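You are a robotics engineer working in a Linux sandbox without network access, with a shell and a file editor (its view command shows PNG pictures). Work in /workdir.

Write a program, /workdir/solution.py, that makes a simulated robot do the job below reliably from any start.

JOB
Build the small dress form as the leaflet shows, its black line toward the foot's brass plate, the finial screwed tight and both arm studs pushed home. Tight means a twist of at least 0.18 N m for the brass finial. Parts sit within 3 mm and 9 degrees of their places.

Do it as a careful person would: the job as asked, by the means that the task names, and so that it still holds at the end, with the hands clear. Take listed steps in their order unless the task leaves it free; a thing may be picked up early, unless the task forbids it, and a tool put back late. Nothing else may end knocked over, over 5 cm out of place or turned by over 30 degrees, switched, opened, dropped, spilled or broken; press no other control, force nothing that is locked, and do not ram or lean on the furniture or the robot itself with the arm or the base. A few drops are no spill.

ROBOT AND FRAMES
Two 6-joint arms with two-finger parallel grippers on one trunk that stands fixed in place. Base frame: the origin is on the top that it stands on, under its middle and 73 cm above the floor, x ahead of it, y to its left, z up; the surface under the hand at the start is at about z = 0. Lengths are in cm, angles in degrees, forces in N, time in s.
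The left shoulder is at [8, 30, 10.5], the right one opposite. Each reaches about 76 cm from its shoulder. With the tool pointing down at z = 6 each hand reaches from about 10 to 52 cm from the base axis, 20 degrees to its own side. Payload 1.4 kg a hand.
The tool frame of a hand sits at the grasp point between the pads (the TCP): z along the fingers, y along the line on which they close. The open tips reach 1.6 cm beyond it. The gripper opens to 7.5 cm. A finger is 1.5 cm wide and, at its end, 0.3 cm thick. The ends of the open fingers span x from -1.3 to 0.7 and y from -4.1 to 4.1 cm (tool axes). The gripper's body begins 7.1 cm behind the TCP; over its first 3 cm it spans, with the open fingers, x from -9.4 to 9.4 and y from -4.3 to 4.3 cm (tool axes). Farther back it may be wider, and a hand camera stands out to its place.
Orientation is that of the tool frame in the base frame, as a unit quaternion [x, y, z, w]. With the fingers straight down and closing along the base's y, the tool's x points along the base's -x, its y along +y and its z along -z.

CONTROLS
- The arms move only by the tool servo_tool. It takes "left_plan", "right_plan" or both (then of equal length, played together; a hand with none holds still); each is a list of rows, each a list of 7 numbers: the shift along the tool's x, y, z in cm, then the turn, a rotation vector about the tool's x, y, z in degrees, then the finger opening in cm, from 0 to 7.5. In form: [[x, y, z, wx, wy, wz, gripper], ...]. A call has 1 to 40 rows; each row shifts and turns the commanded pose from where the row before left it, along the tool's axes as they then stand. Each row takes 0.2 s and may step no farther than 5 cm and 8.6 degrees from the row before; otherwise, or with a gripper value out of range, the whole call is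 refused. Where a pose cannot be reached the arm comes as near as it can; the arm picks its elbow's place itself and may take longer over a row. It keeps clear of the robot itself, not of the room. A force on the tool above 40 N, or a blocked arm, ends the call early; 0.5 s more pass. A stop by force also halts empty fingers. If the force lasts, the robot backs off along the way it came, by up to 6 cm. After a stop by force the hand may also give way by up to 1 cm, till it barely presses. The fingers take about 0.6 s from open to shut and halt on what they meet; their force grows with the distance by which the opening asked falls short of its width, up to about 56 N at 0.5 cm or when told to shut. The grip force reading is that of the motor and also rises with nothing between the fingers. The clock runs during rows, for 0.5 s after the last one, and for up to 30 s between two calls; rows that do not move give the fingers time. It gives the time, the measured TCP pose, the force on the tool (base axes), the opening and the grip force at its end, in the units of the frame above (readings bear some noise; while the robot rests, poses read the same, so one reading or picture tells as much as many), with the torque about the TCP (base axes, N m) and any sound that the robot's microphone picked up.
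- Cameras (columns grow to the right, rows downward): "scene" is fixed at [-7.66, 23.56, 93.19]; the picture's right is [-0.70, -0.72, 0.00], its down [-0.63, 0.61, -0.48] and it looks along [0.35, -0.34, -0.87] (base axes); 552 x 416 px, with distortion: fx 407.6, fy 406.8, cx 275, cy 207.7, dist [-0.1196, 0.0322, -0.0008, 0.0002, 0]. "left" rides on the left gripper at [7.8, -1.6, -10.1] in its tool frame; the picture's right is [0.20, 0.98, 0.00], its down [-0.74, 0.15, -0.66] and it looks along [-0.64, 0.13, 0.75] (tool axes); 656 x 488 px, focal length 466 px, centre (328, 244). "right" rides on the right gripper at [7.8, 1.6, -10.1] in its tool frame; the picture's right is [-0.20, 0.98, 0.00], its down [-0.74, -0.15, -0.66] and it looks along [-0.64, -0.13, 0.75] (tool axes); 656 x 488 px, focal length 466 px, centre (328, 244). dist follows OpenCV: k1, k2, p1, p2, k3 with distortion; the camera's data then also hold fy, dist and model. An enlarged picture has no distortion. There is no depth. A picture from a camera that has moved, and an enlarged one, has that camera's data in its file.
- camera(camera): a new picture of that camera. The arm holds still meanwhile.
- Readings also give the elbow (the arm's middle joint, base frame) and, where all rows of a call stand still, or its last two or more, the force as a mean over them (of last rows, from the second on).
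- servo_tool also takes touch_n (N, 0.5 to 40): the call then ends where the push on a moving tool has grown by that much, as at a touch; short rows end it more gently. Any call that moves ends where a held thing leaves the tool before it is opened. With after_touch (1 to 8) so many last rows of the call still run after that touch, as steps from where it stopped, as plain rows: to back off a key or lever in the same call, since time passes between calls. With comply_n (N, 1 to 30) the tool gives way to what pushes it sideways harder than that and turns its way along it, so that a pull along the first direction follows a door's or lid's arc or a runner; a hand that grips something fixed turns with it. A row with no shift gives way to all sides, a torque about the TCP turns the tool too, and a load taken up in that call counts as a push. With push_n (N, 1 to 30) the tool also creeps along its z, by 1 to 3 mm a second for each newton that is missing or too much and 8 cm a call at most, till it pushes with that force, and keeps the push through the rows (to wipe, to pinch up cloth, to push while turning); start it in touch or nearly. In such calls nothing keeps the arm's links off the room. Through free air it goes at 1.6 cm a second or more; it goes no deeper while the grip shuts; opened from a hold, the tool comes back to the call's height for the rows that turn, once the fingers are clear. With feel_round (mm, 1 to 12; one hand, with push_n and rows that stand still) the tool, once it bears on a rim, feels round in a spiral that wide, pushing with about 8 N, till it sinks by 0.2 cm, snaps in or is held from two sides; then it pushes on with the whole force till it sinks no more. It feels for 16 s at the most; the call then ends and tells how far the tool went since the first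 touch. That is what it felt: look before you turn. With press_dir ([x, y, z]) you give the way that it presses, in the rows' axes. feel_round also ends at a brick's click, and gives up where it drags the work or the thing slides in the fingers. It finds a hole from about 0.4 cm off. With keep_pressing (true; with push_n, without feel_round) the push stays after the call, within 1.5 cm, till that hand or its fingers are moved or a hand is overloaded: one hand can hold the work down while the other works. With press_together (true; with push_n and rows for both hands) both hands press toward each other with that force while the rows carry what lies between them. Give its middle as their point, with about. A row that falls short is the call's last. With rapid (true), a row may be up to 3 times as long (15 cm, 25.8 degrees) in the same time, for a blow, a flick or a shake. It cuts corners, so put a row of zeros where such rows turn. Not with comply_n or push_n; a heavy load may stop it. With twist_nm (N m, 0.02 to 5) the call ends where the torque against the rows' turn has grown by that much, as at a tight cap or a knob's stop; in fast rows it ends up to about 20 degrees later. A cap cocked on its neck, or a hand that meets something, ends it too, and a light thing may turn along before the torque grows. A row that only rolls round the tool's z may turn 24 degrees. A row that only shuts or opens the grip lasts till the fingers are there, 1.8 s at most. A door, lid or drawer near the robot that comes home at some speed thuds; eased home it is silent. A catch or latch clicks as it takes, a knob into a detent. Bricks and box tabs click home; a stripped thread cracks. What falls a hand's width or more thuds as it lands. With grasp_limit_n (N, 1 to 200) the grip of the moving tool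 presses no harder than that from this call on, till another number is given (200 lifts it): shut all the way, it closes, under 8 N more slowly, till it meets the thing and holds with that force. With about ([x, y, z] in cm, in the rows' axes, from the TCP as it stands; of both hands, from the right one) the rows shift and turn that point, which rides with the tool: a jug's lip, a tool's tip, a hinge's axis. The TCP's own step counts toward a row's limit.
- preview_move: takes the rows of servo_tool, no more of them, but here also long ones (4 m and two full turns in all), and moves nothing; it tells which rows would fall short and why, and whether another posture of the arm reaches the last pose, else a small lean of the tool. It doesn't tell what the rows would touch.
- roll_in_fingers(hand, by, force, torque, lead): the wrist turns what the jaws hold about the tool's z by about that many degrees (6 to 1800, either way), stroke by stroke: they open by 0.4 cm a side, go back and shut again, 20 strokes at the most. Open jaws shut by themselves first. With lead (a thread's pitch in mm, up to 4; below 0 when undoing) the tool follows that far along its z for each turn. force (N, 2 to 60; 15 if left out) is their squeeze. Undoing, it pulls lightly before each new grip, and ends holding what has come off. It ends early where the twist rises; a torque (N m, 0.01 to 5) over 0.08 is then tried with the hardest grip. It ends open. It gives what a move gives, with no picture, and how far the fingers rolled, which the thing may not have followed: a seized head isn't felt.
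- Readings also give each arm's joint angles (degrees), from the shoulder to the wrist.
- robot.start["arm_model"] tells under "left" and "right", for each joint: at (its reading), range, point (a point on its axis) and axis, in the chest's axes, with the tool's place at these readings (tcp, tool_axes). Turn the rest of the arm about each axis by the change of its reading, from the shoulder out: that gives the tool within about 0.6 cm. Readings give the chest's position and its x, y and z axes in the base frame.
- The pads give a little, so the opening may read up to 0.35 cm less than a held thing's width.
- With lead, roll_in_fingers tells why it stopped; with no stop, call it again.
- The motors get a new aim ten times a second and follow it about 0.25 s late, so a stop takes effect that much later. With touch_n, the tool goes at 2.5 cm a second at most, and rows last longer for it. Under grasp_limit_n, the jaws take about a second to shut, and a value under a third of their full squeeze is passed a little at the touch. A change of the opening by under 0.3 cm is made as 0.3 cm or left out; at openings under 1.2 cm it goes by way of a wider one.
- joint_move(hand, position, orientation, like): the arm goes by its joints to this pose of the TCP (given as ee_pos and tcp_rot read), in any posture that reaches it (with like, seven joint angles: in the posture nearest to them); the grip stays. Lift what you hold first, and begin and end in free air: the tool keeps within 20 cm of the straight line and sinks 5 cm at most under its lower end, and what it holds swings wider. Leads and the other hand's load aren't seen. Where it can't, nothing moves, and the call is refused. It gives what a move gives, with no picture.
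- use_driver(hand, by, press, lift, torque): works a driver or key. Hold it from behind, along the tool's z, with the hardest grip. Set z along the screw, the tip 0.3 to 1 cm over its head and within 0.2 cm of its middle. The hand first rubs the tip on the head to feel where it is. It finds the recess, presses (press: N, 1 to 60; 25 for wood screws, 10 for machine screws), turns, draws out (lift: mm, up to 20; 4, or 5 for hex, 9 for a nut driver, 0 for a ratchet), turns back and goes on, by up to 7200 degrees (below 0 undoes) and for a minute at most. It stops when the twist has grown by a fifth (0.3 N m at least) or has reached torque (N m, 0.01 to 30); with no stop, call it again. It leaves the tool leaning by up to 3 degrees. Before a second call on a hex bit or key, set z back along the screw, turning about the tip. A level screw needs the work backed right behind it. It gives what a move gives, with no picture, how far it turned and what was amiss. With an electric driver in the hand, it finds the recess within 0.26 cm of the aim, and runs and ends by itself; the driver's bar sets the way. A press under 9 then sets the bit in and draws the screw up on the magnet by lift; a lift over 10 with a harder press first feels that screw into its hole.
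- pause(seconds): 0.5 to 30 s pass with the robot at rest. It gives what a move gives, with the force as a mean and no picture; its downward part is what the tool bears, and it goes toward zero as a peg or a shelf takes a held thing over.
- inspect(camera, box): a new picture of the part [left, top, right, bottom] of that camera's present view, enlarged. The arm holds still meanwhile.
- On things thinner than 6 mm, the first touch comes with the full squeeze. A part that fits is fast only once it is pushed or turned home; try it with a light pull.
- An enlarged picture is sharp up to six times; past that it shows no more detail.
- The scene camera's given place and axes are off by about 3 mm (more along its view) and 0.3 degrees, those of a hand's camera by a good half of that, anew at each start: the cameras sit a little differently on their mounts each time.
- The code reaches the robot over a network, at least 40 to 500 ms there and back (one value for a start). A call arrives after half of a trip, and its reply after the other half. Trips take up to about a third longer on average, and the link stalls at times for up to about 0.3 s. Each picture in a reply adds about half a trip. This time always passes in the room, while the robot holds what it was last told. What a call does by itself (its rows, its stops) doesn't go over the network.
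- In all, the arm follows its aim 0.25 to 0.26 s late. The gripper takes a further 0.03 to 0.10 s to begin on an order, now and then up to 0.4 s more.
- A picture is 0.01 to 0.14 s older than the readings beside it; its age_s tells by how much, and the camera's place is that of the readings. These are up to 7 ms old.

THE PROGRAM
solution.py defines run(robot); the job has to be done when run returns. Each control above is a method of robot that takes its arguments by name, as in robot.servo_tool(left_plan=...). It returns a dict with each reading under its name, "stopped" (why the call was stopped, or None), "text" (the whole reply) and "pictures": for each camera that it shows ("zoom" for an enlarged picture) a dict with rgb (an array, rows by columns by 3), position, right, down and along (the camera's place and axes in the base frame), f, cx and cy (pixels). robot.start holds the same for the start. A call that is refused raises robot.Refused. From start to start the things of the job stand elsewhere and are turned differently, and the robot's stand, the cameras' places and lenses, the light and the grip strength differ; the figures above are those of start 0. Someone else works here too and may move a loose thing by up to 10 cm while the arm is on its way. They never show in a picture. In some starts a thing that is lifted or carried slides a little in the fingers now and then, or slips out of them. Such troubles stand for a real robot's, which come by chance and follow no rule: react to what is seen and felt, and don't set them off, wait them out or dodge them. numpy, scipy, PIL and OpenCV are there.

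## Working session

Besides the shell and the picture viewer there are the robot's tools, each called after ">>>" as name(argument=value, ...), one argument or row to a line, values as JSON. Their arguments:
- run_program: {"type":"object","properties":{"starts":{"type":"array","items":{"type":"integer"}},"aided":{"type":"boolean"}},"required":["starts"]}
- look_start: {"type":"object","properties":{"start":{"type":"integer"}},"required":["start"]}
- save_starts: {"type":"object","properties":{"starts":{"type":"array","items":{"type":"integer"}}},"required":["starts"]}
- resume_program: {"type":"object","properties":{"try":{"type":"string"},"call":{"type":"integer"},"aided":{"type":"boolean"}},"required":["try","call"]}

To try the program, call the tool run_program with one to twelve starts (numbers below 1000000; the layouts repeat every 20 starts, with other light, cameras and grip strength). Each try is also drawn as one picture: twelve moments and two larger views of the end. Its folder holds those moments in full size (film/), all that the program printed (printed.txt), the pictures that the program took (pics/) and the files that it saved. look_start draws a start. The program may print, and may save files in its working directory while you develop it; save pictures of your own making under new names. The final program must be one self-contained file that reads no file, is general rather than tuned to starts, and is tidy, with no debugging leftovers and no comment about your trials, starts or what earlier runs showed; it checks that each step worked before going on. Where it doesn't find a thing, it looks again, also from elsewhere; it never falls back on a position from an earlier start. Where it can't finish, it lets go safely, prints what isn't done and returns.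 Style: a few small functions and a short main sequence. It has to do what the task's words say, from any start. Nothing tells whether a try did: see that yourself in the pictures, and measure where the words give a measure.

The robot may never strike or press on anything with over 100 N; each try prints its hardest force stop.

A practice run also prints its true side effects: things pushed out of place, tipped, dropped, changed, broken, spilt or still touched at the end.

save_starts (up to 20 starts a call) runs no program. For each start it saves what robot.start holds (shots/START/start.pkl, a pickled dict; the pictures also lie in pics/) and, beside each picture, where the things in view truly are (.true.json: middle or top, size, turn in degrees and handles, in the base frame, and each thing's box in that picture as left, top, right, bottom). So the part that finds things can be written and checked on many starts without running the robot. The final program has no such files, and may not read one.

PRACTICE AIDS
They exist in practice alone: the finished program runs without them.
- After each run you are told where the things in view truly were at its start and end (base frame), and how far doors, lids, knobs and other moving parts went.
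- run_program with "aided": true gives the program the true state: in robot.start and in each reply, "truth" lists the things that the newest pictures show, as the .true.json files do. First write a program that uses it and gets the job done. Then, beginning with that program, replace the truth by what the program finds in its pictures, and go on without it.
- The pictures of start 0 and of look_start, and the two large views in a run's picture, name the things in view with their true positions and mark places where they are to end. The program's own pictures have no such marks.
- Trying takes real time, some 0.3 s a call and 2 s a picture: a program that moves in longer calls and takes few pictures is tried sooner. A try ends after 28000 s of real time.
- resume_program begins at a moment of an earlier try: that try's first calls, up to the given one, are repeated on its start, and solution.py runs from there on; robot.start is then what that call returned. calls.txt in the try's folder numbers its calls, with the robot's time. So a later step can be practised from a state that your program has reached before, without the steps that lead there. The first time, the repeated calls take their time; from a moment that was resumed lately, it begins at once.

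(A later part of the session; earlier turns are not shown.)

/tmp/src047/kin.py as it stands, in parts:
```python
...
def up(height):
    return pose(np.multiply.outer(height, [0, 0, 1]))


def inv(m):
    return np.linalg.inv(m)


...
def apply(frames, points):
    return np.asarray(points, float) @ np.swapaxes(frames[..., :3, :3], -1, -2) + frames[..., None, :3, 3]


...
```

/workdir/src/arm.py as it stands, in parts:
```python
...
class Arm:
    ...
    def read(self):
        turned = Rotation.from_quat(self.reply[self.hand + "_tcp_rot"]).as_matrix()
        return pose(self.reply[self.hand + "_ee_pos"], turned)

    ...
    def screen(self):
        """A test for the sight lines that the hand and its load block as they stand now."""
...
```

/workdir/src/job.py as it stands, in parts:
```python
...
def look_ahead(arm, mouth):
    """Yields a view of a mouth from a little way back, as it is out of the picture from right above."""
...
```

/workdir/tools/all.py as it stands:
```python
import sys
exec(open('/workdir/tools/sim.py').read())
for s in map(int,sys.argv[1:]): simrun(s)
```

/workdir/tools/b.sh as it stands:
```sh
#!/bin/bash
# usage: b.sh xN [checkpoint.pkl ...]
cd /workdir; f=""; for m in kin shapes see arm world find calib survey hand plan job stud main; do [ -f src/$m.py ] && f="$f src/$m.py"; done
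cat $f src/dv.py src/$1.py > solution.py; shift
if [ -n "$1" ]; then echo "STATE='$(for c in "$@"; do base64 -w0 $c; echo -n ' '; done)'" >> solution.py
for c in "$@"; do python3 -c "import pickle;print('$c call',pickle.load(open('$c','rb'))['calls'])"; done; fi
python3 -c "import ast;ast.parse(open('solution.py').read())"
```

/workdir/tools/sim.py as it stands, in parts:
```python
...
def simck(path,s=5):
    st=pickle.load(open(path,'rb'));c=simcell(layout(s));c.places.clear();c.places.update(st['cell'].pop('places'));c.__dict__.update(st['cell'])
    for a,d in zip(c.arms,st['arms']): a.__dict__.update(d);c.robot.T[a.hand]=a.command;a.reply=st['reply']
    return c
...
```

```bash
cd /workdir && (timeout 560 python3 -u tools/all.py 14 > /tmp/m14.txt 2>&1 &) ; (timeout 560 python3 -u tools/all.py 18 > /tmp/m18.txt 2>&1 &) ; cat src/stud.py
```

```text
# ---------------------------------------------------------------- the finial

TIGHT = 0.26
BEARING = (0, 0, -6)


def orbit_of(arm, place):
    """Grasps of the finial all round its axis, as far as the arm gets in one clockwise sweep."""
    radial = np.degrees(np.arctan2(*(place[:3, 3] - BASE[arm.hand])[1::-1])) - heading_of(place)
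    grasps = np.array([grasp_of("finial", radial + by, 62, behind=-0.7, height=1.9) for by in range(70, -71, -5)])
    good = arm.fits(place @ grasps, spare=12, opening=5.5, skip=tuple(SEATS), alone=True)
    runs = np.split(np.arange(len(good)), np.flatnonzero(np.diff(good)) + 1)
    return grasps[max(runs, key=lambda run: good[run].sum())] if good.any() else grasps[:0]


def start_finial(cell):
    """Set the finial on the column's thread and give it the first turn."""
    arm, top = fetch(cell, "finial"), cell.places["foot"] @ up(26.8)

    def at(tip, height, by):
        return pose(tip[:3, 3], top[:3, :3]) @ pose([0, 0, height], rot(2, by)) @ inv(arm.hold)

    def sight():
        tip = line_up(arm, top)
        dev_log("finial on", (arm.tool @ arm.hold - tip)[:3, 3], quiet=True)  #dev
        return tip, (arm.tool @ arm.hold - tip)[:3, 3]

    turns = np.arange(50, -61, -5)
    turns = turns[arm.joints(at(top, 1.4, turns))[1] > 8]
    rest(arm.other)
    arm.travel(at(top, 2.5, 0))
    vantage([arm.other], *watching(arm, top, at(top, 0, [turns[0], 0, turns[-1]])))
    for attempt in range(12):
        arm.go((at(top, 1, turns[0]), 0, 5))
        tip, aside = sight()[0], 0.12 * (attempt > 1) * rot(2, 137 * attempt)[:, 0]
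        for _ in range(3):
            aim = pose(aside) @ tip
            arm.settle(at(aim, 1.2, turns[0]), at(aim, 0.3, turns[0]), 0.08)
            tip, miss = sight()
            if np.hypot(*(miss - aside)[:2]) < 0.1:
                break
        arm.go((at(aim, -0.3, turns[0]), 0, 4), (at(aim, -0.5, turns[0]), (0, 0, -2.5), 4))
        if sight()[1][2] < -0.15:
            arm.go(*[(at(aim, -0.5, by), (0, 0, -3.5), 2) for by in turns])
            if sight()[1][2] < -0.38:
                let_go(arm, 5.5, top @ up(-0.6))
                return arm.go((backed(arm.aim, 3), 0, 4))
        arm.go((up(1.5) @ arm.aim, 0, 4))
    raise Trouble("the finial does not take the thread")


def go_to_finial(cell):
    """Bring the better placed hand round the finial, to the end of its sweep; returns the arm and the sweep's grasps."""
    finial = cell.places["finial"]
    arm = max(cell.arms, key=lambda arm: len(orbit_of(arm, finial)))
    grasps = orbit_of(arm, finial)
    rest(arm.other)
    arm.jaws(5.5)
    arm.travel(up(2) @ finial @ backed(grasps[len(grasps) // 2], 2))
    arm.go(*[(finial @ grasp, 0, 1) for grasp in grasps[len(grasps) // 2:]])
    return arm, grasps


def sweep_back(arm, finial, grasps):
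    """Go back round the finial with open fingers; returns its place as seen from both ends of the sweep."""
    first = arm.look()
    arm.go(*[(finial @ grasp, 0, 1) for grasp in grasps[::-1]])
    moved = triangulate([first, arm.look()], {"finial": finial}, finial[:3, 3])
    return pose((moved @ finial)[:3, 3], finial[:3, :3])


def screw_in(cell, arm, axis, grasps):
    """One clockwise stroke, bearing down to keep the foot still; at each halt, the twist beyond the free thread's."""
    arm.settle(up(0.5) @ axis @ grasps[0], axis @ grasps[0], 0.3)
    arm.jaws(0)
    arm.go((arm.aim, BEARING, 3))
    at, gain = 0, 0
    while at < len(grasps) - 1:
        part = axis @ grasps[at + 1:at + (3 if gain > 0.1 else 7)]
        arm.go(*[(tool, BEARING, 1) for tool in part], (part[-1], BEARING, 3))
        at, twist = at + len(part), arm.reply[arm.hand + "_moment"][2]
        gain = twist - np.median([free for near, free in cell.twists[:36] if abs(near - at) < 5] or 0.1)
        cell.twists.append((at, twist))
        yield gain


def watch_foot(arms, keep_off=()):
    """Take a hand to where its camera sees the foot's brass plate."""
    foot = arms[0].places["foot"]
    return vantage(arms, "foot", apply(foot, [0, -2, 2])[0], lambda sights: 2 - 2 * sights @ foot[:3, 1], keep_off)


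def follow_foot(cell, watcher):
    """Take note of how the foot has turned or slid; returns its heading."""
    before = cell.places["foot"]
    if watcher:
        locate(watcher, "foot")
    after = cell.places["foot"]
    middle = (after if gap(before, after)[0] > 1 else before)[:3, 3]
    put(cell.places, company(cell.places, "foot"), upright(middle, heading_of(after)))
    return heading_of(after)


def tighten_finial(cell):
    """Screw the finial down until the twist is well above what is asked, or so high that the whole foot turns."""
    arm, grasps = go_to_finial(cell)
    axis = cell.places["finial"]
    foot_heading = partial(follow_foot, cell, watch_foot([arm.other], axis @ grasps[::3]))
    heading, gains, tight = foot_heading(), [0, 0], False
    for _ in range(700 // len(grasps)):
        axis = sweep_back(arm, axis, grasps)
        n = len(gains)  #dev
        for gain in screw_in(cell, arm, axis, grasps):
            gains.append(gain)
            steady = np.mean(gains[-3:])
            tight = steady > TIGHT or gain > TIGHT + 0.09 or steady > 0.15 and wrap(foot_heading() - heading) < -5
            if tight:
                break
        dev_log("stroke", axis[:3, 3], np.array(gains[n:]), cell.twists[-1][1], arm.width, truly(cell, "foot") if RAW and (tight or gain > 0.1) else "", quiet=True)  #dev
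        arm.go((nudge(arm.aim, axis[:3, 3], np.array([0, 0, 0, 0, 0, 4.0 * tight])), 0, 3))
        arm.jaws(5.5)
        if tight:
            foot_heading()
            cell.places["finial"] = cell.places["foot"] @ up(SEATS["finial"])
            return arm.go((backed(arm.aim, 3), 0, 4))
    raise Trouble("the finial does not come tight")


# ---------------------------------------------------------------- the arm studs

STUD_LEAN = 12
SPINS = np.arange(-60, 61, 10)
# Ways to work a stud in: down, aside and lean.
WIGGLE = [(0, 0, (0, -6)), (0, 0, (5, -2)), (0, 0, (-5, -2)), (-0.4, 0, (0, -2)), (0, 0.5, (0, -2)),
          (0, -0.5, (0, -2)), (0, 0, (0, -2))]
PRESSERS = np.array([pose([0, 0, PIN + 0.25 + abs(slant) / 100], rot(2, roll) @ rot(1, 180 - slant)) @ pose([-0.1, 0, -1.55])
                     for roll in range(0, 360, 6) for slant in range(-24, 25, 4)])


def stud_holes(cell):
    """Each stud's hole; the first is on the left arm's side."""
    return dict(zip(STUDS[::-1], sorted(cell.places["shoulder"] @ STUD_HOLES, key=lambda hole: -hole[1, 3])))


def spin_costs(arm, hole, grasp):
    """How awkward it is to start a stud with a grasp, for each turn of the hand about the hole's axis."""
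    leaning = hole @ pose([(0, 0, -1.6), (0, 0, -1), (0, 0, 3), (-2.5, 0, 3)], rot(1, [-6, STUD_LEAN, 0, 0]))
    tools = leaning @ (pose(rotation=rot(2, SPINS)) @ grasp)[:, None]
    return 2 * strain(arm, tools, 3.5, ("shoulder", "bust", "neck", *STUDS)) + np.abs(SPINS) / 200


def starting_grips(cell, hole):
    return [grip for arm in cell.arms for tilt in (56, 45, 32)
            for grip in stud_grips(arm, 0, tilt, spin_costs(arm, hole, stud_grasp(0, tilt)).min())]


def bare_hole(views, hole, least=0.8):
    """Where the views that face a stud hole show it; None if they show no hole."""
    views = [view for view in views if unit(view.eye - hole[:3, 3]) @ hole[:3, 2] > 0.4]
    with suppress(Lost):
        return pose((triangulate(views, {"hole": hole}, hole[:3, 3], least, (*SEATS, *STUDS)) @ hole)[:3, 3], hole[:3, :3])


def sight_hole(arm, hole):
    """Look past the stud in the hand at its hole."""
    tool = hole @ up(2.5) @ inv(arm.hold)
    arm.go((pose(2.5 * (tool @ arm.mount)[:3, 1]) @ tool, 0, 6))
    views = both_views(arm)
    with suppress(Lost):
        hole = pose((triangulate(views, stack(arm.places), hole[:3, 3]) @ hole)[:3, 3], hole[:3, :3])
    seen = bare_hole(views[:1], hole, 0.68)
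    return hole if seen is None else seen


def stud_leg(arm, mouth, height, down=0.0, side=0.0, lean=(0, -2), push=0.0, rows=4):
    return mouth @ pose([down, side, height], turn([*lean, 0])) @ inv(arm.hold), -push * mouth[:3, 2], rows


def work_in(arm, mouth, hole):
    """Wiggle a stud into the hole under its tip. Returns whether it is in: then it keeps the hand from going up or down."""
    leg = partial(stud_leg, arm, mouth)
    for _ in range(4):
        arm.go(*[leg(-1.8, *way, 3) for way in WIGGLE])
        heights = []
        for down in (1, -1):
            arm.go(leg(-1.3, down, push=1.5, rows=7))
            heights.append((arm.tool @ arm.hold - mouth)[2, 3])
        arm.go(leg(-1.3, push=1.5))
        dev_log("caught", np.array(heights), true_studs(arm), quiet=True)  #dev
        if np.ptp(heights) > 0.22 or not -1.2 < np.mean(heights) < 0.45:
            return False
        if np.mean(heights) > -0.2:
            miss = (inv(line_up(arm, hole)) @ arm.tool @ arm.hold)[:2, 3]
            dev_log("miss", miss, quiet=True)  #dev
            if np.hypot(*miss) < 0.5:
                return True
        else:
            holds = swing(np.arange(-20, 21)) @ arm.hold
            lifts = (arm.tool @ (holds - arm.hold))[:, 2, 3]
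            arm.hold = holds[np.abs(lifts + np.mean(heights)).argmin()]
    return False


def start_stud(cell, name):
    """Get a stud far enough into its hole to stay: lean it, slide it down over the hole and work it in."""
    arm, leaning = fetch(cell, name, starting_grips(cell, stud_holes(cell)[name])), (0, STUD_LEAN)
    for asides in ((0, 0), (0, 0.2), (-0.2, 0), (0.4, -0.4)):
        follow_foot(cell, watch_foot([arm.other], [arm.tool]))
        hole = stud_holes(cell)[name]
        costs, leg = spin_costs(arm, hole, inv(arm.hold)), partial(stud_leg, arm, hole)
        if costs.min() == np.inf:
            raise Trouble(f"{name} is held the wrong way for its hole")
        arm.hold = arm.hold @ pose(rotation=rot(2, -SPINS[costs.argmin()]))
        rest(arm.other)
        arm.travel(leg(3, -2)[0])
        vantage([arm.other], *watching(arm, hole, [leg(3, -2)[0], leg(-1.8)[0], leg(1, lean=leaning)[0]]))
        for aside in asides:
            mouth = sight_hole(arm, hole) @ pose([0, aside, 0])
            arm.settle(*[stud_leg(arm, mouth, height, -0.5, 0, leaning)[0] for height in (1.5, 0.6)])
            dev_log("hole", (inv(hole) @ mouth)[:3, 3], true_studs(cell), quiet=True)  #dev
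            mouth = mouth @ up(-(inv(hole) @ mouth)[2, 3])
            leg = partial(stud_leg, arm, mouth)
            arm.go(leg(-1, -0.5, 0, leaning, 1, 7), leg(-1.1, 0.8, 0, leaning, 1.5, 9),
                   leg(-1.3, 0.4, 0, (3, 6), 1.5), leg(-1.5, 0.1, 0, (-3, 0), 2))
            if work_in(arm, mouth, hole):
                arm.go(*[leg(-1.8, *way, 3) for way in WIGGLE], leg(-1.3, -0.1, push=0.5))
                arm.go((arm.tool, 0, 3))
                let_go(arm, 3.5, hole @ up(-0.4))
                return arm.go((pose(3.5 * hole[:3, 2]) @ arm.aim, 0, 6))
            arm.go(leg(2, rows=6))
        arm.go(leg(5))
    raise Trouble(f"{name} does not go into its hole")


def best_presser(arm, hole):
    """The grip in line with a hole under which the arm's joints bend least when it presses."""
    tools = hole @ up(np.array([-2.6, 3.6])) @ PRESSERS[:, None]
    q, reach = arm.joints(tools)
    good = np.flatnonzero(reach.min(1) > 6)
    moved = forward(arm.hand, q[good, :1] + 0.01 * np.eye(7, 6, -1)) @ [0, 0, 1.6, 1]
    levers = (moved[:, 1:] - moved[:, :1]) @ hole[:, 2] / np.radians(0.01)
    costs = (levers**2 / arm.GAINS).sum(1) / 10 + (1 - reach[good].min(1) / 15).clip(0)
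    for k in np.argsort(costs)[:10]:
        if strain(arm, tools[good[k], None], 3.6, ("shoulder", "bust", *STUDS))[0] < np.inf:
            return Grip(arm, PRESSERS[good[k]], 3.6, costs[k])
    return Grip(arm, None, 0, np.inf)


def sight_stud(arm, name, stud, hole):
    """Where a stud sits in its hole, or with no name where one would sit if it were sunk flush."""
    view, face = arm.look(), stud @ up(PIN + 0.25)
    bare = bare_hole([view], hole if name else face)
    if bare is None and name:
        moved = triangulate([view], {name: stud}, face[:3, 3], 0, SEATS)
        return pose((moved @ face - face)[:3, 3]) @ stud
    if name:
        arm.places[name] = settled(name, hole @ up(4))
        raise Lost(name)
    return stud if bare is None else bare @ up(-PIN - 0.25)


def face_hole(arm, hole, name):
    """Bring a hand before the stud in a hole, or shut before the bare hole; returns its poses at the touch and at the end."""
    home, grip = hole @ up(-PIN if name else -PIN - 0.25), best_presser(arm, hole)
    if grip.grasp is None:
        raise Trouble(f"the {arm.hand} hand cannot press on the form's side")
    stud = arm.places.get(name, home)
    arm.jaws(grip.opening if name else 0)
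    arm.travel(hole @ up(3.6) @ grip.grasp)
    for distance in (3, 2):
        arm.go((stud @ up(distance) @ grip.grasp, 0, 4))
        stud = sight_stud(arm, name, stud, hole)
    arm.settle(stud @ up(1.7) @ grip.grasp, stud @ up(0 if name else 0.6) @ grip.grasp)
    return stud @ grip.grasp, stud @ up((inv(stud) @ home)[2, 3]) @ grip.grasp


def press_studs(cell, force):
    """Squeeze the form between both hands, which pushes the studs in it home."""
    holes = list(stud_holes(cell).values())
    names = [name if name in company(cell.places, "foot") else None for name in stud_holes(cell)]
    rest(cell.right)
    hands = [(arm, hole[:3, 2], *face_hole(arm, hole, name)) for arm, hole, name in zip(cell.arms, holes, names)]
    for arm in cell.arms:
        arm.jaws(0)
    for step, share in enumerate((*np.linspace(0, 1, 11), *np.linspace(0.87, 0, 8))):
        for arm, outward, touch, home in hands[::(-1)**step]:
            arm.go((between(touch, home, [min(step / 6, 1)])[0], -force * share * outward, 3))
        dev_log("press", share, [((arm.tool - home)[:3, 3] @ holes[0][:3, :3], round(arm.reply[arm.hand + "_contact_force"] @ outward)) for arm, outward, touch, home in hands], quiet=True)  #dev
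    for arm, name in zip(cell.arms, names):
        if name:
            arm.jaws(3.6)
    for arm, outward, _, home in hands:
        arm.go((pose(5 * outward) @ home, 0, 6))


def crown(places):
    """The dark and the brass part on top of the form."""
    return {name: places[name] for name in ("neck plate", "finial")}


def stands_out(cell, name):
    """How far a stud is from home, as seen from the form's front or back."""
    home = stud_holes(cell)[name] @ up(-PIN)
    arm = vantage(cell.arms, "foot", home[:3, 3] + [0, 0, 2], lambda sights: 9 * np.abs(sights @ home[:3, 2] + 0.1))
    if not arm:
        raise Trouble(f"no place to look at {name} from")
    view = arm.look()
    tie(view, crown(cell.places))
    spread = (*(0.08 + 0.8 * np.abs(home[:3, 2])), 2, 2, 2)
    found = fit([view], MESHES[name], [home @ up(0.4)], 1.2, spread, (name,))
    dev_fit(view, name, found)  #dev
    dev_log("stands out", NF[0], name, found.score, (inv(home) @ found.pose)[:3, 3], true_studs(cell), quiet=True)  #dev
    if found.score < 0.35:
        raise Trouble(f"cannot see how far {name} is in")
    return (inv(home) @ found.pose)[2, 3]


def fit_stud(cell, name):
    if name not in company(cell.places, "foot"):
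        start_stud(cell, name)
    for force, near in ((29, 0.16), (34, 0.2), (37, 0.28)):
        follow_foot(cell, watch_foot(cell.arms))
        press_studs(cell, force)
        left = stands_out(cell, name)
        cell.places[name] = stud_holes(cell)[name] @ up(np.clip(left, 0, 1.2) - PIN)
        if left < near:
            return
    raise Trouble(f"{name} does not go home")
```

```bash
cd /workdir; ps aux | grep all.py | head; cat /tmp/m14.txt /tmp/m18.txt
```

```text
agent    13002  0.0  0.0   7696  3172 ?        S    04:54   0:00 timeout 560 python3 -u tools/all.py 14
agent    13004  0.0  0.0   7696  3196 ?        S    04:54   0:00 timeout 560 python3 -u tools/all.py 18
agent    13028  0.0  0.0   4320  2640 ?        S    04:57   0:00 grep all.py
```

```bash
cd /workdir && cat src/arm.py && cat src/world.py && cat src/dv.py
```

```text
# ---------------------------------------------------------------- free space

# Upright blocks that bound each thing: middle x, y, half length, half width, corner radius, bottom, top.
BLOCKS = {
    "foot": [(0, 0, 6.8, 6.8, 6.8, 0, 1.4), (0, 0, 1.7, 1.5, 0, 0, 3.4)],
    "column": [(0, 0, 0.7, 0.5, 0, 0, 25.3), (0, 0, 1.4, 1.4, 1.4, 2, 2.4)],
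    "holder": [(0, 0, 5, 6, 0, 0, 0.8), (0, 3, 1.7, 1.5, 0, 0, 2.9), (0, -3.8, 2, 1, 0, 0, 5)],
    "stem": [(0, 0, 1.65, 1.65, 1.65, 0, 3.8)],
    "hem plate": [(0, 0, 4.4, 2.9, 2.7, 0, 0.8)],
    "hip": [(0, 0.2, 4.35, 2.9, 2.7, 0, 3.6)],
    "waist": [(0, 0, 4, 2.65, 2.5, 0, 3.2)],
    "rib": [(0, -0.2, 3.6, 2.5, 2.4, 0, 2)],
    "bust": [(0, -0.4, 4, 2.85, 2.5, 0, 2.6)],
    "shoulder": [(0, 0, 4, 2.55, 2.3, 0, 2.4), (0, 0, 2.5, 1.7, 1.6, 0, 3.4)],
    "neck": [(0, 0, 1.45, 1.45, 1.45, 0, 1.7)],
    "neck plate": [(0, 0, 1.7, 1.7, 1.7, 0, 0.8)],
    "finial": [(0, 0, 1.35, 1.35, 1.35, 0, 2.7)],
    "stud 1": [(0, 0, 1.05, 1.05, 1.05, 1.6, 2.85), (0, 0, 0.35, 0.35, 0.35, 0, 1.6)],
    "stud 2": [(0, 0, 1.05, 1.05, 1.05, 1.6, 2.85), (0, 0, 0.35, 0.35, 0.35, 0, 1.6)],
}
ROBOT_BLOCKS = [(0, 0, 5.5, 5.5, 5.5, 0, 14), (-8, 0, 10, 3.5, 3.5, 0, 90),
                (6.4, 30, 6, 6, 6, 0, 14.2), (6.4, -30, 6, 6, 6, 0, 14.2),
                (5, 30, 4.7, 11, 2, 0, 6.2), (5, -30, 4.7, 11, 2, 0, 6.2)]
# Balls that fill a finger (y from its pad outward) and the gripper's body: x, y, z, radius.
FINGER_BALLS = np.array([
    (-0.1, 0.1, 1.0, 0.6), (-0.1, 0.1, 0, 0.7), (-1.2, 0.1, 0, 0.6), (-0.2, 0.2, -1.4, 0.8), (-2.1, 0.2, -1.4, 0.7),
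    (-0.4, 0.6, -3, 1.0), (-3.0, 0.6, -3, 1.0), (-0.7, 1.2, -5.3, 1.4), (-3, 1.2, -5.3, 1.4), (-5.5, 1.2, -5.3, 1.4),
    (-8.2, 1.2, -6.6, 1.5), (-0.7, 1.2, -8, 1.5), (-4.4, 1.2, -8, 1.5), (-8.2, 1.2, -8.5, 1.5)])
BODY_BALLS = np.array([(x, y, -8.8, 1.8) for x in (-1, -4.4, -7.8) for y in (-2.8, 0, 2.8)] + [(-4.4, 0, -12.5, 3.4)])
TRAVEL_ROOM = 2.0
RANDOM = np.random.default_rng(0)


def hand_balls(hand, opening):
    side = 1 if hand == "right" else -1
    finger = FINGER_BALLS + [0, opening / 2, 0, 0]
    stalk = np.linspace((-1, 0.4 * side, -12.6, 0.8), (7, 1.6 * side, -11.4, 0.8), 5)
    return np.vstack([finger, finger * [1, -1, 1, 1], BODY_BALLS, stalk, [(8.7, 1.8 * side, -11.1, 1.8)]])


def thing_balls(name):
    balls = []
    for x, y, a, b, corner, low, high in BLOCKS[name]:
        radius = min(b, (high - low) / 2)
        for z in np.linspace(low + radius, high - radius, int((high - low) / 2) + 1):
            middles = ring(z, a - radius, b - radius, 2 if corner else SQUARE)[::48 if a - radius < 0.3 else 3]
            balls += [(*middle, radius) for middle in middles + [x, y, 0]]
    return np.array(balls)


def link_balls(hand, q):
    """Middles of the balls that fill an arm's links; the first four are the upper arm's."""
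    shoulder, elbow, wrist, root, _ = chain(hand, q)
    plane = rot(2, q[..., 0])
    knee = elbow + plane @ rot(1, q[..., 1:3].sum(-1)) @ [-6.0, 0, 3]
    motor = root + plane @ rot(1, q[..., 1:4].sum(-1)) @ [-5.5, 0, 0]
    upper = [shoulder + (elbow - shoulder) * t for t in (0.2, 0.45, 0.7, 1)]
    fore = [knee + (wrist - knee) * t for t in (0, 0.25, 0.5, 0.75, 1)]
    return np.stack(upper + fore + [root, motor], -2), np.array([4, 4, 4.5, 5.5, 6, 6, 6, 6, 6, 5, 5])


def block_distance(points, block):
    x, y, a, b, corner, low, high = block
    dx, dy = np.abs(points[..., 0] - x) - a + corner, np.abs(points[..., 1] - y) - b + corner
    flat = np.hypot(np.maximum(dx, 0), np.maximum(dy, 0)) + np.minimum(np.maximum(dx, dy), 0) - corner
    dz = np.maximum(points[..., 2] - high, low - points[..., 2])
    return np.hypot(np.maximum(flat, 0), np.maximum(dz, 0)) + np.minimum(np.maximum(flat, dz), 0)


def leaflet_distance(points):
    """Distance from the leaning leaflet, from the wall behind it and from the far side of the aisle along the table."""
    y, z = points[..., 1], points[..., 2]
    board = np.maximum(block_distance(points, (0, 0, 21, 9.7, 0, 0, 26.5)), 0.495 * z - 0.869 * (y + 9.7))
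    return np.min([board, 14 - y, y + 87], 0)


def free_space(places, points, skip=()):
    """Distance of points from the robot's fixed parts and from the things at their places."""
    room = np.min([block_distance(points, block) for block in ROBOT_BLOCKS], 0)
    for name, place in places.items():
        if name not in skip:
            local = (points - place[:3, 3]) @ place[:3, :3]
            near = [leaflet_distance(local)] if name == "leaflet" else [block_distance(local, b) for b in BLOCKS[name]]
            room = np.minimum(room, np.min(near, 0))
    return room


# ---------------------------------------------------------------- arms

class Trouble(Exception):
    """A step did not work out."""


class OutOfReach(Trouble):
    """A move was not begun because the arm could not follow it."""


def tool_pose(position, heading, tilt, lean=0.0):
    """The tool with its fingers swung up from straight down by tilt, toward heading."""
    return pose(position, rot(2, heading) @ rot(0, lean) @ rot(1, 180 - np.asarray(tilt)))


class Arm:
    """One arm, moved in true tool poses. Its joints are springs, so a force is asked for as a bend of them."""

    GAINS = np.array([80.0, 80, 80, 10, 10, 10])
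    FRICTION = np.array([0.7, 1.1, 1.5, 1.5, 1.4, 0.9])

    def __init__(self, robot, hand, places):
        self.robot, self.hand, self.places = robot, hand, places
        self.other = None
        self.reply = robot.start
        self.opening = self.width
        self.errors, self.doubt, self.hazards, self.barred = np.zeros(9), 2.5, [], []
        self.given_mount = self.mount = None
        self.held, self.hold, self.load, self.weight = None, None, {}, 0.0
        self.bias, self.force = np.zeros(6), np.zeros(6)
        self.command = self.read
        self.posture = self.q

    @property
    def read(self):
        turned = Rotation.from_quat(self.reply[self.hand + "_tcp_rot"]).as_matrix()
        return pose(self.reply[self.hand + "_ee_pos"], turned)

    @property
    def q(self):
        return inverse(self.hand, self.read)[0]

    @property
    def tool(self):
        return self.tool_at(self.q)

    @property
    def aim(self):
        return self.tool_at(self.posture)

    @property
    def width(self):
        return self.reply[self.hand + "_grip_width"]

    def joints(self, tools):
        q, reach = inverse(self.hand, pose(-self.errors[6:]) @ tools)
        q = q - self.errors[:6]
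        return q, np.minimum(reach, np.minimum(q - Q_LOW, Q_HIGH - q).min(-1))

    def tool_at(self, q, errors=None):
        """The true tool pose for joint readings; errors are the joints' zero errors and a shift of the base."""
        errors = self.errors if errors is None else errors
        return pose(errors[6:]) @ forward(self.hand, q + errors[:6])

    def hides(self, eye, points, q=None):
        middles, radii = self.balls(self.q if q is None else q)
        return near_sight_lines(eye, points, middles, radii + 0.7).any(0)

    def screen(self):
        """A test for the sight lines that the hand and its load block as they stand now."""
        hand = Mesh([*finger_solids(self.width - 0.15), box(-4.3, 0, 5.2, 4.5, -15, -7)])
        load, local = {self.held: self.hold} if self.held else {}, inv(self.tool)

        def blocked(eye, points, skip):
            eye, points = apply(local, eye)[0], apply(local, points)
            return hand.hides(eye, points) | behind_things(load, eye, points, skip)

        return blocked

    def look(self):
        """A view through the hand's camera, with the joint readings that it was taken at."""
        view = View(self.robot.camera(camera=self.hand)["pictures"][self.hand])
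        if self.mount is None:
            self.given_mount = self.mount = inv(self.read) @ view.camera
        view.q = inverse(self.hand, view.camera @ inv(self.given_mount))[0]
        view.camera = self.tool_at(view.q) @ self.mount
        screens = self.screen(), self.other.screen(), partial(behind_things, self.places)
        view.blocked = lambda *sight: np.any([screen(*sight) for screen in screens], 0)
        return view

    def balls(self, q, opening=None):
        """Middles and radii of balls that fill the links, the hand and its load."""
        balls = hand_balls(self.hand, self.width if opening is None else opening)
        for name, at in self.load.items() if self.held else ():
            load = thing_balls(name)
            balls = np.vstack([balls, np.c_[apply(self.hold @ at, load[:, :3]), load[:, 3]]])
        links, radii = link_balls(self.hand, q)
        middles = np.concatenate([links + self.errors[6:], apply(self.tool_at(q), balls[:, :3])], -2)
        return middles, np.r_[radii, balls[:, 3]]

    def room(self, q, opening=None, skip=(), low=False, alone=False):
        """Least gap to anything for each posture; low lets the fingertips and the load reach the table."""
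        points, radii = self.balls(q, opening)
        room = (free_space(self.places, points[:, 2:], skip) - radii[2:]).min(1)
        height = points[..., 2] - radii
        for x, y, top in self.hazards:
            room = np.minimum(room, (block_distance(points[:, 3:], (x, y, 3, 3, 0, 0, top)) - radii[3:]).min(1))
        for posture in self.barred:
            room = np.minimum(room, np.abs(q - posture).max(1) / 4 - 1)
        if low:
            height = height + 3.0 * (apply(inv(self.tool_at(q)), points)[..., 2] > -4.5)
        own = np.linalg.norm(points[:, 11:, None] - points[:, None, :4], axis=-1) - radii[11:, None] - radii[:4]
        room = np.minimum(np.minimum(room, height.min(1)) - self.doubt, own.min((1, 2)) - 0.4)
        return room if alone else np.minimum(room, self.apart(q, self.other.q, opening) - 1.0)

    def apart(self, q, other_q, opening=None):
        """Gap to the other arm for each posture."""
        (points, radii), (others, sizes) = self.balls(q, opening), self.other.balls(other_q)
        return ((cdist(points.reshape(-1, 3), others) - sizes).min(1).reshape(points.shape[:2]) - radii).min(1)

    def fits(self, tools, room=0.5, spare=5.0, **how):
        """Which of the tool poses are in reach and clear of everything."""
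        q, reach = self.joints(tools)
        good = reach > spare
        if good.any():
            good[good] = self.room(q[good], **how) > room
        return good

    def anchor(self):
        """Make the robot's commanded pose known again by sending it to where the arm stands."""
        self.posture = np.clip(self.q, Q_LOW + 1, Q_HIGH - 1)
        self.command = forward(self.hand, self.posture)
        quaternion = Rotation.from_matrix(self.command[:3, :3]).as_quat()
        try:
            self.reply = self.robot.joint_move(hand=self.hand, position=self.command[:3, 3].tolist(),
                                               orientation=quaternion.tolist())
        except self.robot.Refused:
            self.command = self.read
        self.bias, self.force = np.zeros(6), np.zeros(6)

    def rows(self, commands):
        rows, last = [], self.command
        for command in commands:
            shift, angle = gap(last, command)
            count = int(max(shift / 4.9, angle / 8.4)) + 1
            for step in between(last, command, np.arange(1, count + 1) / count):
                row = inv(last) @ step
                rows.append(([*row[:3, 3].tolist(), *rotvec(row).tolist(), float(self.opening)], step))
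                last = step
        return rows

    def play(self, commands, **options):
        rows = self.rows(commands)
        for first in range(0, len(rows), 40):
            plan, ends = zip(*rows[first:first + 40])
            plan = {self.hand + "_plan": list(plan)}
            preview = self.robot.preview_move(**plan)["text"]
            if "short" in preview:
                dev_log("PREVIEW", preview[:130], quiet=True)  #dev
                if "body" in preview:
                    row = int(re.search(r"row (\d+)", preview)[1])
                    self.barred.append(inverse(self.hand, ends[row - 1])[0])
                self.anchor()
                raise OutOfReach(f"the {self.hand} arm cannot go that way")
            self.reply = self.other.reply = self.robot.servo_tool(**plan, **options)
            self.command = pose(ends[-1][:3, 3], turn(rotvec(ends[-1])))
            dev_reply(self)  #dev
            stopped, short = self.reply["stopped"], "short" in self.reply["text"]
            if stopped or short:
                self.anchor()
            if stopped or short and len(rows) > 1:
                raise Trouble(f"{self.hand} arm: {stopped or 'a move fell short'}")

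    def bent(self, q, force):
        """The command that holds the arm at q while the tool bears its load and gives this force."""
        torque = jacobian(self.hand, q).T @ (force + [0, 0, self.weight, 0, 0, 0])
        return forward(self.hand, np.clip(q + self.bias + np.degrees(torque / self.GAINS), Q_LOW + 1, Q_HIGH - 1))

    def course(self, legs):
        commands = []
        for tool, force, count in legs:
            force = np.r_[force, np.zeros(6)][:6]
            shift, angle = gap(self.aim, tool)
            shares = np.linspace(0, 1, max(count, int(shift / 2.5) + 1, int(angle / 6) + 1) + 1)[1:]
            q, reach = self.joints(between(self.aim, tool, shares))
            if reach.min() < -3:
                raise OutOfReach(f"the {self.hand} arm cannot reach along that line")
            commands += [self.bent(a, self.force + (force - self.force) * s) for a, s in zip(q, shares)]
            self.posture, self.force = q[-1], force
        return commands

    def go(self, *legs):
        """Move along straight legs, each a tool pose, the force to give there and the least number of rows."""
        self.play(self.course(legs))

    def settle(self, before, tool, within=0.12, tries=4):
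        """Come in to a pose until the readings agree. Each joint comes from one side, so that its friction repeats."""
        self.go((before, 0, 3))
        q = self.joints(tool)[0]
        away = self.posture - q + np.sign(self.posture - q) * self.FRICTION
        self.posture = q
        for attempt in range(tries):
            if attempt:
                self.trim()
            self.play([self.bent(q + share * away, self.force) for share in (0.7, 1, 1, 0.7, 0.45, 0.25, 0.1, 0)])
            shift, angle = gap(tool, self.tool)
            dev_log("   settle", shift, angle, quiet=True)  #dev
            if shift < within and angle < 7 * within:
                return

    def trim(self):
        """Add to later commands what the joints have lagged behind this one."""
        self.bias = np.clip(self.bias + self.posture - self.q, -5, 5)

    def jaws(self, opening, force=200.0):
        if 0 < opening == self.opening:
            return
        self.opening = min(opening, 7.5)
        self.play([self.command], grasp_limit_n=force)

    def passable(self, a, b, ends, upright):
        q = np.linspace(a, b, int(np.abs(a - b).max() / 2.5) + 2)
        if self.held and (self.tool_at(q) @ self.hold @ np.r_[upright[0], 0])[:, 2].min() < upright[1]:
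            return False
        need = np.min([room - 0.2 + 0.06 * np.abs(q - end).max(1) for end, room in ends], 0)
        need = np.minimum(need, TRAVEL_ROOM)
        return all((self.room(q[k::4]) > need[k::4]).all() for k in (1, 3, 2, 0) if k < len(q))

    def route(self, goal, direct):
        """Postures that lead clear of everything from here to the goal, by two random trees."""
        start = self.posture
        ends = list(zip((start, goal), self.room(np.array([start, goal]))))
        if ends[1][1] < -1.1 - self.doubt:
            dev_log("goal blocked", self.hand, ends[1][1], goal)  #dev
            raise OutOfReach(f"something is in the {self.hand} arm's way")
        upright = None
        if self.held:
            up = (self.aim @ self.hold)[2, :3]
            last = (self.tool_at(goal) @ self.hold)[2, :3] @ up
            upright = up, min(last - 0.02, 0.98 if self.held in ("foot", "holder") else 0.8)
        if direct and self.passable(start, goal, ends, upright):
            return [start, goal]
        trees = [[start]], [[goal]]
        for attempt in range(60):
            q = start + (goal - start) * RANDOM.uniform(-0.2, 1.2, (30, 1)).clip(0, 1)
            jolt = RANDOM.normal(size=(30, 6)) * [15, 20, 20, 10, 5, 8] * min(0.6 + attempt / 12, 2.5)
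            jolt[:, 3] -= jolt[:, 1] + jolt[:, 2]
            q = np.clip(q + jolt, Q_LOW + [4, 4, 36, 4, 12, 4], Q_HIGH - [4, 4, 4, 4, 12, 4])
            q = q[(self.room(q) > TRAVEL_ROOM) & (np.abs(self.joints(self.tool_at(q))[0] - q).max(1) < 1)]
            for node in q[:8]:
                paths = []
                for tree in trees:
                    near = [tree[0]] + sorted(tree[1:], key=lambda path: np.linalg.norm(path[-1] - node))[:2]
                    path = next((p for p in near if self.passable(p[-1], node, ends, upright)), None)
                    if path:
                        tree.append(path + [node])
                        paths.append(path)
                if len(paths) == 2:
                    return paths[0] + [node] + paths[1][::-1]
        raise OutOfReach(f"no free way for the {self.hand} arm")

    def travel(self, tool, tries=3):
        """Go to a tool pose round whatever is in the way."""
        goal, reach = self.joints(tool)
        if reach < -1:
            raise OutOfReach(f"the {self.hand} arm does not reach there")
        way = self.route(goal, tries == 3)
        self.bias, self.force = np.zeros(6), np.zeros(6)
        commands = []
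        for a, b in zip(way, way[1:]):
            poses = forward(self.hand, np.linspace(a, b, 11))
            shift, angle = gap(poses[:-1], poses[1:])
            count = int(10 * max(shift.max() / 4.2, angle.max() / 7.5) * (1.4 if self.held else 1)) + 3
            pace = np.minimum(np.minimum(np.arange(1, count + 1), np.arange(count, 0, -1)), 3)
            commands += [self.bent(a + (b - a) * s, self.force) for s in np.cumsum(pace) / pace.sum()]
        self.posture = way[-1]
        try:
            self.play(commands + commands[-1:])
        except OutOfReach:
            dev_log("way", np.array(way), quiet=True)  #dev
            if tries == 1:
                raise
            self.travel(tool, tries - 1)


# ---------------------------------------------------------------- the work cell

MAST = np.array([(-0.3 * max(z - 8, 0), 0, z, 5.5 if z < 9 else 3) for z in range(2, 66, 3)])
TABLE_CELLS = np.array([(x, y, 1.0) for x in range(2, 69, 6) for y in range(-66, 67, 6)
                        if 7 < np.hypot(x - 6, abs(y) - 30) < 64 and np.hypot(x, y) > 6])


class Cell:
    """The robot's arms, its scene camera and where the things are believed to be."""

    def __init__(self, robot):
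        self.robot, self.places = robot, {}
        self.top, self.holder_place, self.fallen, self.twists = None, None, set(), []
        self.left, self.right = self.arms = [Arm(robot, hand, self.places) for hand in ("left", "right")]
        self.left.other, self.right.other = self.right, self.left
        self.scene = View(robot.camera(camera="scene")["pictures"]["scene"], self.blocked)

    def blocked(self, eye, points, skip):
        hidden = near_sight_lines(eye, points, MAST[:, :3], MAST[:, 3]).any(0)
        return hidden | self.left.hides(eye, points) | self.right.hides(eye, points) | behind_things(
            self.places, eye, points, skip)

    def overview(self, points, zoom=5):
        """One large scene picture, put together from enlarged tiles round the points at one exposure."""
        wide = View(self.robot.camera(camera="scene")["pictures"]["scene"], self.blocked)
        size, view = np.array(wide.rgb.shape[1::-1]), copy(wide)
        view.f, view.centre, view.bend = zoom * view.f, 0.56 * zoom * size, (0, 0)
        view.rgb = np.zeros((*(2 * view.centre[::-1]).astype(int), 3), np.uint8)
        around = (points[:, None] + [(x, y, z) for x in (-6, 6) for y in (-6, 6) for z in (-1, 3)]).reshape(-1, 3)
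        for tile in np.unique(wide.project(around[wide.frames(around)]) // (size / zoom), axis=0):
            corners = np.clip([tile * size / zoom - 9, (tile + 1) * size / zoom + 9], 0, size).astype(int)
            part = View(self.robot.inspect(camera="scene", box=corners.ravel().tolist())["pictures"]["zoom"])
            pixels = RANDOM.uniform(0.1, 0.9, (2000, 2)) * size
            before = sample(wide.rgb, wide.project(part.on_level(pixels, 0)))
            gain = np.median((before + 1.0) / (sample(part.rgb, pixels) + 1.0), 0)
            ratio = view.f / part.f
            cv2.warpAffine((part.rgb * gain).clip(0, 255).astype(np.uint8),
                           np.c_[ratio * np.eye(2), view.centre - ratio * part.centre],
                           view.rgb.shape[1::-1], view.rgb, borderMode=cv2.BORDER_TRANSPARENT)
        return view


def rise(arm):
    """Straight up from the start pose with narrow fingers, as tall things may stand close by."""
    arm.opening, start, azimuth = 1.0, arm.aim, arm.posture[0]
    pivot, tilts, legs = apply(start, [0.6, 0, -8])[0], np.arange(0, 60, 0.5), []
    for height in range(2, 21, 2):
        swings = rot(2, azimuth) @ rot(1, -tilts) @ rot(2, -azimuth)
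        tools = pose(pivot + [0, 0, height], swings) @ pose(-pivot) @ start
        legs.append((tools[np.argmax(arm.joints(tools)[1] > 2)], 0, 1))
    arm.go(*legs)


def stand_aside(arm, eye, points):
    """Take a high posture that hides few of the points from the eye."""
    outward = 1 if arm.hand == "left" else -1
    postures = np.array([(outward * yaw, *bends, 0, 0) for yaw in range(0, 136, 15)
                         for bends in ((-72, 150, 5), (-45, 105, 15), (-20, 110, 60), (20, 70, 70), (45, 75, 0))], float)
    postures = postures[arm.room(postures) > 3]
    hidden = [arm.hides(eye, points, q).sum() + np.abs(q - arm.posture).max() / 100 for q in postures]
    if hidden:
        arm.travel(arm.tool_at(postures[np.argmin(hidden)]))


def rest(arm):
    """Fold an arm back, out of the other one's way."""
    outward = 1 if arm.hand == "left" else -1
    postures = np.array([(outward * yaw, -50, 120, 10, 0, 0) for yaw in (25, 45, 5, 70, -10, 100, 125)], float)
    posture = postures[np.argmax(arm.room(postures, alone=True) > 4)]
    if np.abs(posture - arm.posture).max() > 5:
        arm.travel(arm.tool_at(posture))
import pickle,time
from PIL import Image
np.set_printoptions(precision=2,suppress=True,linewidth=200)
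NAMES={'black foot':'foot','turned stem':'stem','brass finial':'finial','dress form leaflet':'leaflet','parts holder':'holder'}
def tname(t): return NAMES.get(t['name'],t['name'].replace(' section',''))
def tpose(t):
    n=tname(t);return pose(t['centre'],rot(2,t['yaw']))@pose([0,.2 if n=='bust' else 0,-t['size'][2]/2])
def truths(r): return {tname(t):tpose(t) for t in r.get('truth',[]) if 'stud' not in t['name']}
def tr(r,n): return [(t['centre'],t['yaw'],t['tilt']) for t in r.get('truth',[]) if tname(t)==n]
def extra(r): return [l for l in r['text'].split('\n') if not l.startswith(('left_','right_','chest','t:','left joints','right joints','stops so far'))]
def dev_reply(a):
    e=extra(a.reply)
    if e: dev_log('   !',a.hand,a.reply.get('t'),str(e)[:150],quiet='short' in str(e))
def proj(c,P):
    d=np.asarray(P,float)-c['position'];z=d@c['along'];x=d@c['right']/z;y=d@c['down']/z
    if 'dist' in c:
        k=c['dist'];r2=x*x+y*y;g=1+k[0]*r2+k[1]*r2*r2;x,y=x*g,y*g
    return np.stack([c['cx']+c['f']*x,c['cy']+c.get('fy',c['f'])*y],-1),z
def snap(robot,name,cam,box=None,**extra):
    r=robot.camera(camera=cam) if box is None else robot.inspect(camera=cam,box=[int(b) for b in box])
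    p=r['pictures'][cam if box is None else 'zoom']
    Image.fromarray(p['rgb']).save(name+'.png')
    pickle.dump(dict(cam={k:v for k,v in p.items() if k!='rgb'},r={k:v for k,v in r.items() if k!='pictures'},**extra),open(name+'.pkl','wb'))
    return r
def mount0(h):
    s=1 if h=='right' else -1
    M=np.array([[-.2*s,.98,0],[-.74,-.15*s,-.66],[-.64,-.13*s,.755]]).T
    return pose([7.8,1.6*s,-10.1],Rotation.from_matrix(M).as_matrix())
def draw(view,items,im=None,skip=None):
    im=view.rgb.copy() if im is None else im
    for mesh,P,col,*sk in items:
        pts=visible_outline(view,mesh,P,sk)[0]
        for u in view.project(pts): cv2.circle(im,tuple((u*16).round().astype(int)),14,col,-1,cv2.LINE_AA,4)
    return im
def label(im,s): cv2.putText(im,s,(4,22),0,0.7,(0,0,0),4);cv2.putText(im,s,(4,22),0,0.7,(255,255,0),2);return im
def dev_view(a,v): pass
def save_view(name,v,**extra):
    Image.fromarray(v.rgb).save(name+'.png',compress_level=1);pickle.dump(dict({k:x for k,x in v.__dict__.items() if k not in('rgb','blocked')},**extra),open(name+'.pkl','wb'))
def load_view(name):
    v=View.__new__(View);v.__dict__.update(pickle.load(open(name+'.pkl','rb')));v.rgb=np.array(Image.open(name+'.png').convert('RGB'));v.blocked=None;return v
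OPT=[]
def dev_options(o): OPT.append(sorted(o,key=lambda x:-x[1].score))
def fmt(a): return f'{a:.2f}' if isinstance(a,(float,np.floating)) else str(a)
def dev_log(*a,quiet=False):
    s=' '.join(map(fmt,a));open('log.txt','a').write(s+'\n')
    if not quiet and str(a[0]) not in('sight',' cost','mount'): print(s)
PV=["every row is in reach"]
def dev_preview(a,r):
    k=''.join(c for c in r['text'] if not c.isdigit())
    if k not in PV: PV.append(k);print('PREVIEW',{k:v for k,v in r.items() if k not in('truth',)})
NF=[0]
def dev_fit(view,name,f,mesh=None,skip=None):
    NF[0]+=1;im=view.rgb.copy();pts=visible_outline(view,mesh or MESHES[name],f.pose,skip or (name,))[0]
    for u in view.project(pts): cv2.circle(im,tuple((u*16).round().astype(int)),12,(255,0,255),-1,cv2.LINE_AA,4)
    Image.fromarray(label(im[::-1,::-1].copy(),f'{NF[0]} {name} {f.score:.2f}')).save(f'f{NF[0]:03}.jpg',quality=88)
TRUE={};RAW={};CALLS=[0];STATE=None
class Spy:
    def __init__(s,robot): s.r=robot;s.start=robot.start;s.Refused=robot.Refused;s.note(robot.start)
    def note(s,r):
        TRUE.update(truths(r));RAW.update({tname(t):t for t in r.get('truth',[])})
    def __getattr__(s,k):
        def g(**kw):
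            CALLS[0]+=1;r=getattr(s.r,k)(**kw);s.note(r);return r
        return g
KEEP=('errors','mount','given_mount','held','hold','load','weight','bias','force','command','posture','opening','barred','doubt')
def checkpoint(c,tag):
    st=dict(calls=CALLS[0],cell={k:v for k,v in c.__dict__.items() if k not in('robot','left','right','arms','scene')},arms=[{k:getattr(a,k) for k in KEEP} for a in c.arms],reply={k:v for k,v in c.left.reply.items() if k!='pictures'})
    pickle.dump(st,open(f'ck_{tag.replace(" ","_")}.pkl','wb'));dev_log('CK',tag,CALLS[0],c.left.reply['t'],quiet=True)
def start(robot):
    r=Spy(robot)
    if STATE is None: return Cell(r)
    import base64;S=[pickle.loads(base64.b64decode(x)) for x in STATE.split()];S=[x for x in S if np.abs(np.r_[x['reply']['left_ee_pos'],x['reply']['right_ee_pos']]-np.r_[robot.start['left_ee_pos'],robot.start['right_ee_pos']]).max()<.5]
    if not S:
        assert robot.start['t']<1;return Cell(r)
    st=S[0];CALLS[0]=st['calls'];r.start=st['reply'];c=Cell(r)
    c.places.update(st['cell'].pop('places'));c.__dict__.update(st['cell'])
    for a,d in zip(c.arms,st['arms']): a.doubt=0;a.__dict__.update(d)
    return c
def truly(c,*names,cams=('scene','right','left')):
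    o={}
    for cam in cams:
        for t in c.robot.camera(camera=cam).get('truth',[]):
            if tname(t) in names: o.setdefault(tname(t),(t['centre'],t['yaw'],t['tilt']))
        if len(o)==len(names): break
    return o
def true_studs(c):
    if not RAW: return
    T=[t for cam in ('right','left') for t in c.robot.camera(camera=cam).get('truth',[])];S=[t for t in T if tname(t)=='shoulder']
    if S: return sorted({(*((np.array(t['centre'])-S[0]['centre'])@rot(2,S[0]['yaw'])).round(2).tolist(),t['tilt']) for t in T if 'stud' in t['name'] and t['centre'][2]>10}),S[0]['centre'],S[0]['tilt']
NT=[0]
def dev_trouble(c,t):
    import traceback
    NT[0]+=1;dev_log('TROUBLE',NT[0],CALLS[0],c.left.reply['t'],t,'<',' '.join(f.name for f in traceback.extract_tb(t.__traceback__)[1:]))
    for cam in('scene','left','right'): snap(c.robot,f't{NT[0]}{cam}',cam)
    if NT[0]>=MAXT: raise SystemExit
MAXT=8
def dev_end(c): pass
```

```bash
cd /workdir && cat /tmp/t2.py; ls runs/047_start58 | head -50; cat /tmp/m14.txt /tmp/m18.txt
```

```text
exec(open('/workdir/tools/sim.py').read())
c=simck('runs/045_start43/ck_14.pkl',3);c.holder_place=c.places['holder']
put(c.places,company(c.places,'holder'),pose([4,4,0])@c.places["holder"]@pose(rotation=rot(2,-40)))
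print([taking_cost(c,n) for n in STUDS],taking_cost(c,'holder'))
for n in STUDS:
    t=time.time();a=fetch(c,n,starting_grips(c,stud_holes(c)[n]));a.held=None;c.places[n]=stud_holes(c)[n];print(n,a.hand,time.time()-t)
return_holder(c);print(gap(c.places['holder'],c.holder_place))
print('\n'.join(l[:110] for l in LOG if not l.startswith(('   settle','at '))))
calls.txt
ck_01.pkl
ck_02.pkl
ck_03.pkl
ck_took_column.pkl
ck_took_stem.pkl
f001.jpg
f002.jpg
f003.jpg
f004.jpg
f005.jpg
f006.jpg
f007.jpg
f008.jpg
f009.jpg
f010.jpg
f011.jpg
f012.jpg
f013.jpg
f014.jpg
f015.jpg
f016.jpg
f017.jpg
f018.jpg
f019.jpg
f020.jpg
f021.jpg
f022.jpg
f023.jpg
f024.jpg
f025.jpg
f026.jpg
f027.jpg
f028.jpg
f029.jpg
f030.jpg
f031.jpg
f032.jpg
f033.jpg
f034.jpg
f035.jpg
f036.jpg
f037.jpg
f038.jpg
f039.jpg
f040.jpg
f041.jpg
f042.jpg
f043.jpg
f044.jpg
14 ['site 5.92 [28. -2.] -78.00'] moves foot hip waist rib bust shoulder finial stud t 1661 cpu [4] 170
18 ['site 5.41 [20. -2.] -84.00'] moves foot hip waist bust stud t 1526 cpu [2] 144
```

```bash
cd /workdir && cat > /tmp/t3.py <<'E'
exec(open('/workdir/tools/sim.py').read())
import glob
for f in sorted(glob.glob('/workdir/runs/047_start*/ck_took_column.pkl')):
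    s=int(f.split('start')[1].split('/')[0])
    c=simck(f,s%20);arm=[a for a in c.arms if a.held][0];mouth=c.places['foot']@up(3.38)
    got=list(look_ahead(arm,mouth))
    cam=arm.tool@arm.mount;p=apply(inv(cam),mouth[:3,3])[0]
    tool=mouth@inv(arm.hold)
    print(s,arm.hand,len(got),'px',(466*p[:2]/p[2]+[328,244]).round(),'dist',np.linalg.norm(p).round(1),'shift',(arm.tool-tool)[:3,3].round(1),'toolz',tool[:3,2].round(2),'->',arm.tool[:3,2].round(2),'blocked',arm.screen()(cam[:3,3],apply(mouth,[(0,0,0),(1.5,0,0),(-1.5,0,0),(0,1.5,0),(0,-1.5,0)]),()))
E
timeout 300 python3 -u /tmp/t3.py
```

```text
52 right 1 px [338. 121.] dist 21.2 shift [-0.7 -6.8  0.1] toolz [ 0.08  0.85 -0.52] -> [ 0.07  0.71 -0.7 ] blocked [ True False  True False  True]
53 left 1 px [320. 123.] dist 21.1 shift [0.9 6.7 0. ] toolz [-0.11 -0.84 -0.53] -> [-0.09 -0.7  -0.7 ] blocked [False False  True  True False]
54 left 1 px [322. 128.] dist 21.5 shift [1.5 6.7 0.1] toolz [-0.19 -0.82 -0.54] -> [-0.15 -0.68 -0.71] blocked [False False  True  True False]
55 left 1 px [332.  74.] dist 21.6 shift [0.6 6.3 0. ] toolz [-0.08 -0.84 -0.53] -> [-0.07 -0.7  -0.71] blocked [False False False  True False]
56 right 1 px [327.  76.] dist 21.9 shift [ 0.6 -6.3  0. ] toolz [-0.09  0.84 -0.53] -> [-0.08  0.7  -0.7 ] blocked [False False  True False  True]
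57 right 1 px [338. 129.] dist 21.6 shift [-2.  -6.5  0.1] toolz [ 0.25  0.81 -0.53] -> [ 0.21  0.67 -0.71] blocked [False  True False  True False]
58 left 1 px [327.  81.] dist 22.3 shift [-1.   6.3  0.1] toolz [ 0.14 -0.84 -0.52] -> [ 0.12 -0.7  -0.7 ] blocked [False False False  True False]
59 left 1 px [320. 129.] dist 21.6 shift [-2.6  6.3  0.1] toolz [ 0.32 -0.78 -0.54] -> [ 0.26 -0.65 -0.71] blocked [False  True False False  True]
63 left 1 px [319. 131.] dist 21.9 shift [-2.   6.5  0.1] toolz [ 0.25 -0.81 -0.53] -> [ 0.21 -0.68 -0.71] blocked [ True  True False False  True]
68 right 1 px [330. 111.] dist 20.1 shift [-4.7 -1.   0.2] toolz [ 0.83  0.18 -0.53] -> [ 0.69  0.15 -0.71] blocked [ True False  True  True  True]
```

```bash
cd /workdir && tools/b.sh x0 && wc solution.py
```

```text
  2770  16616 134079 solution.py
```

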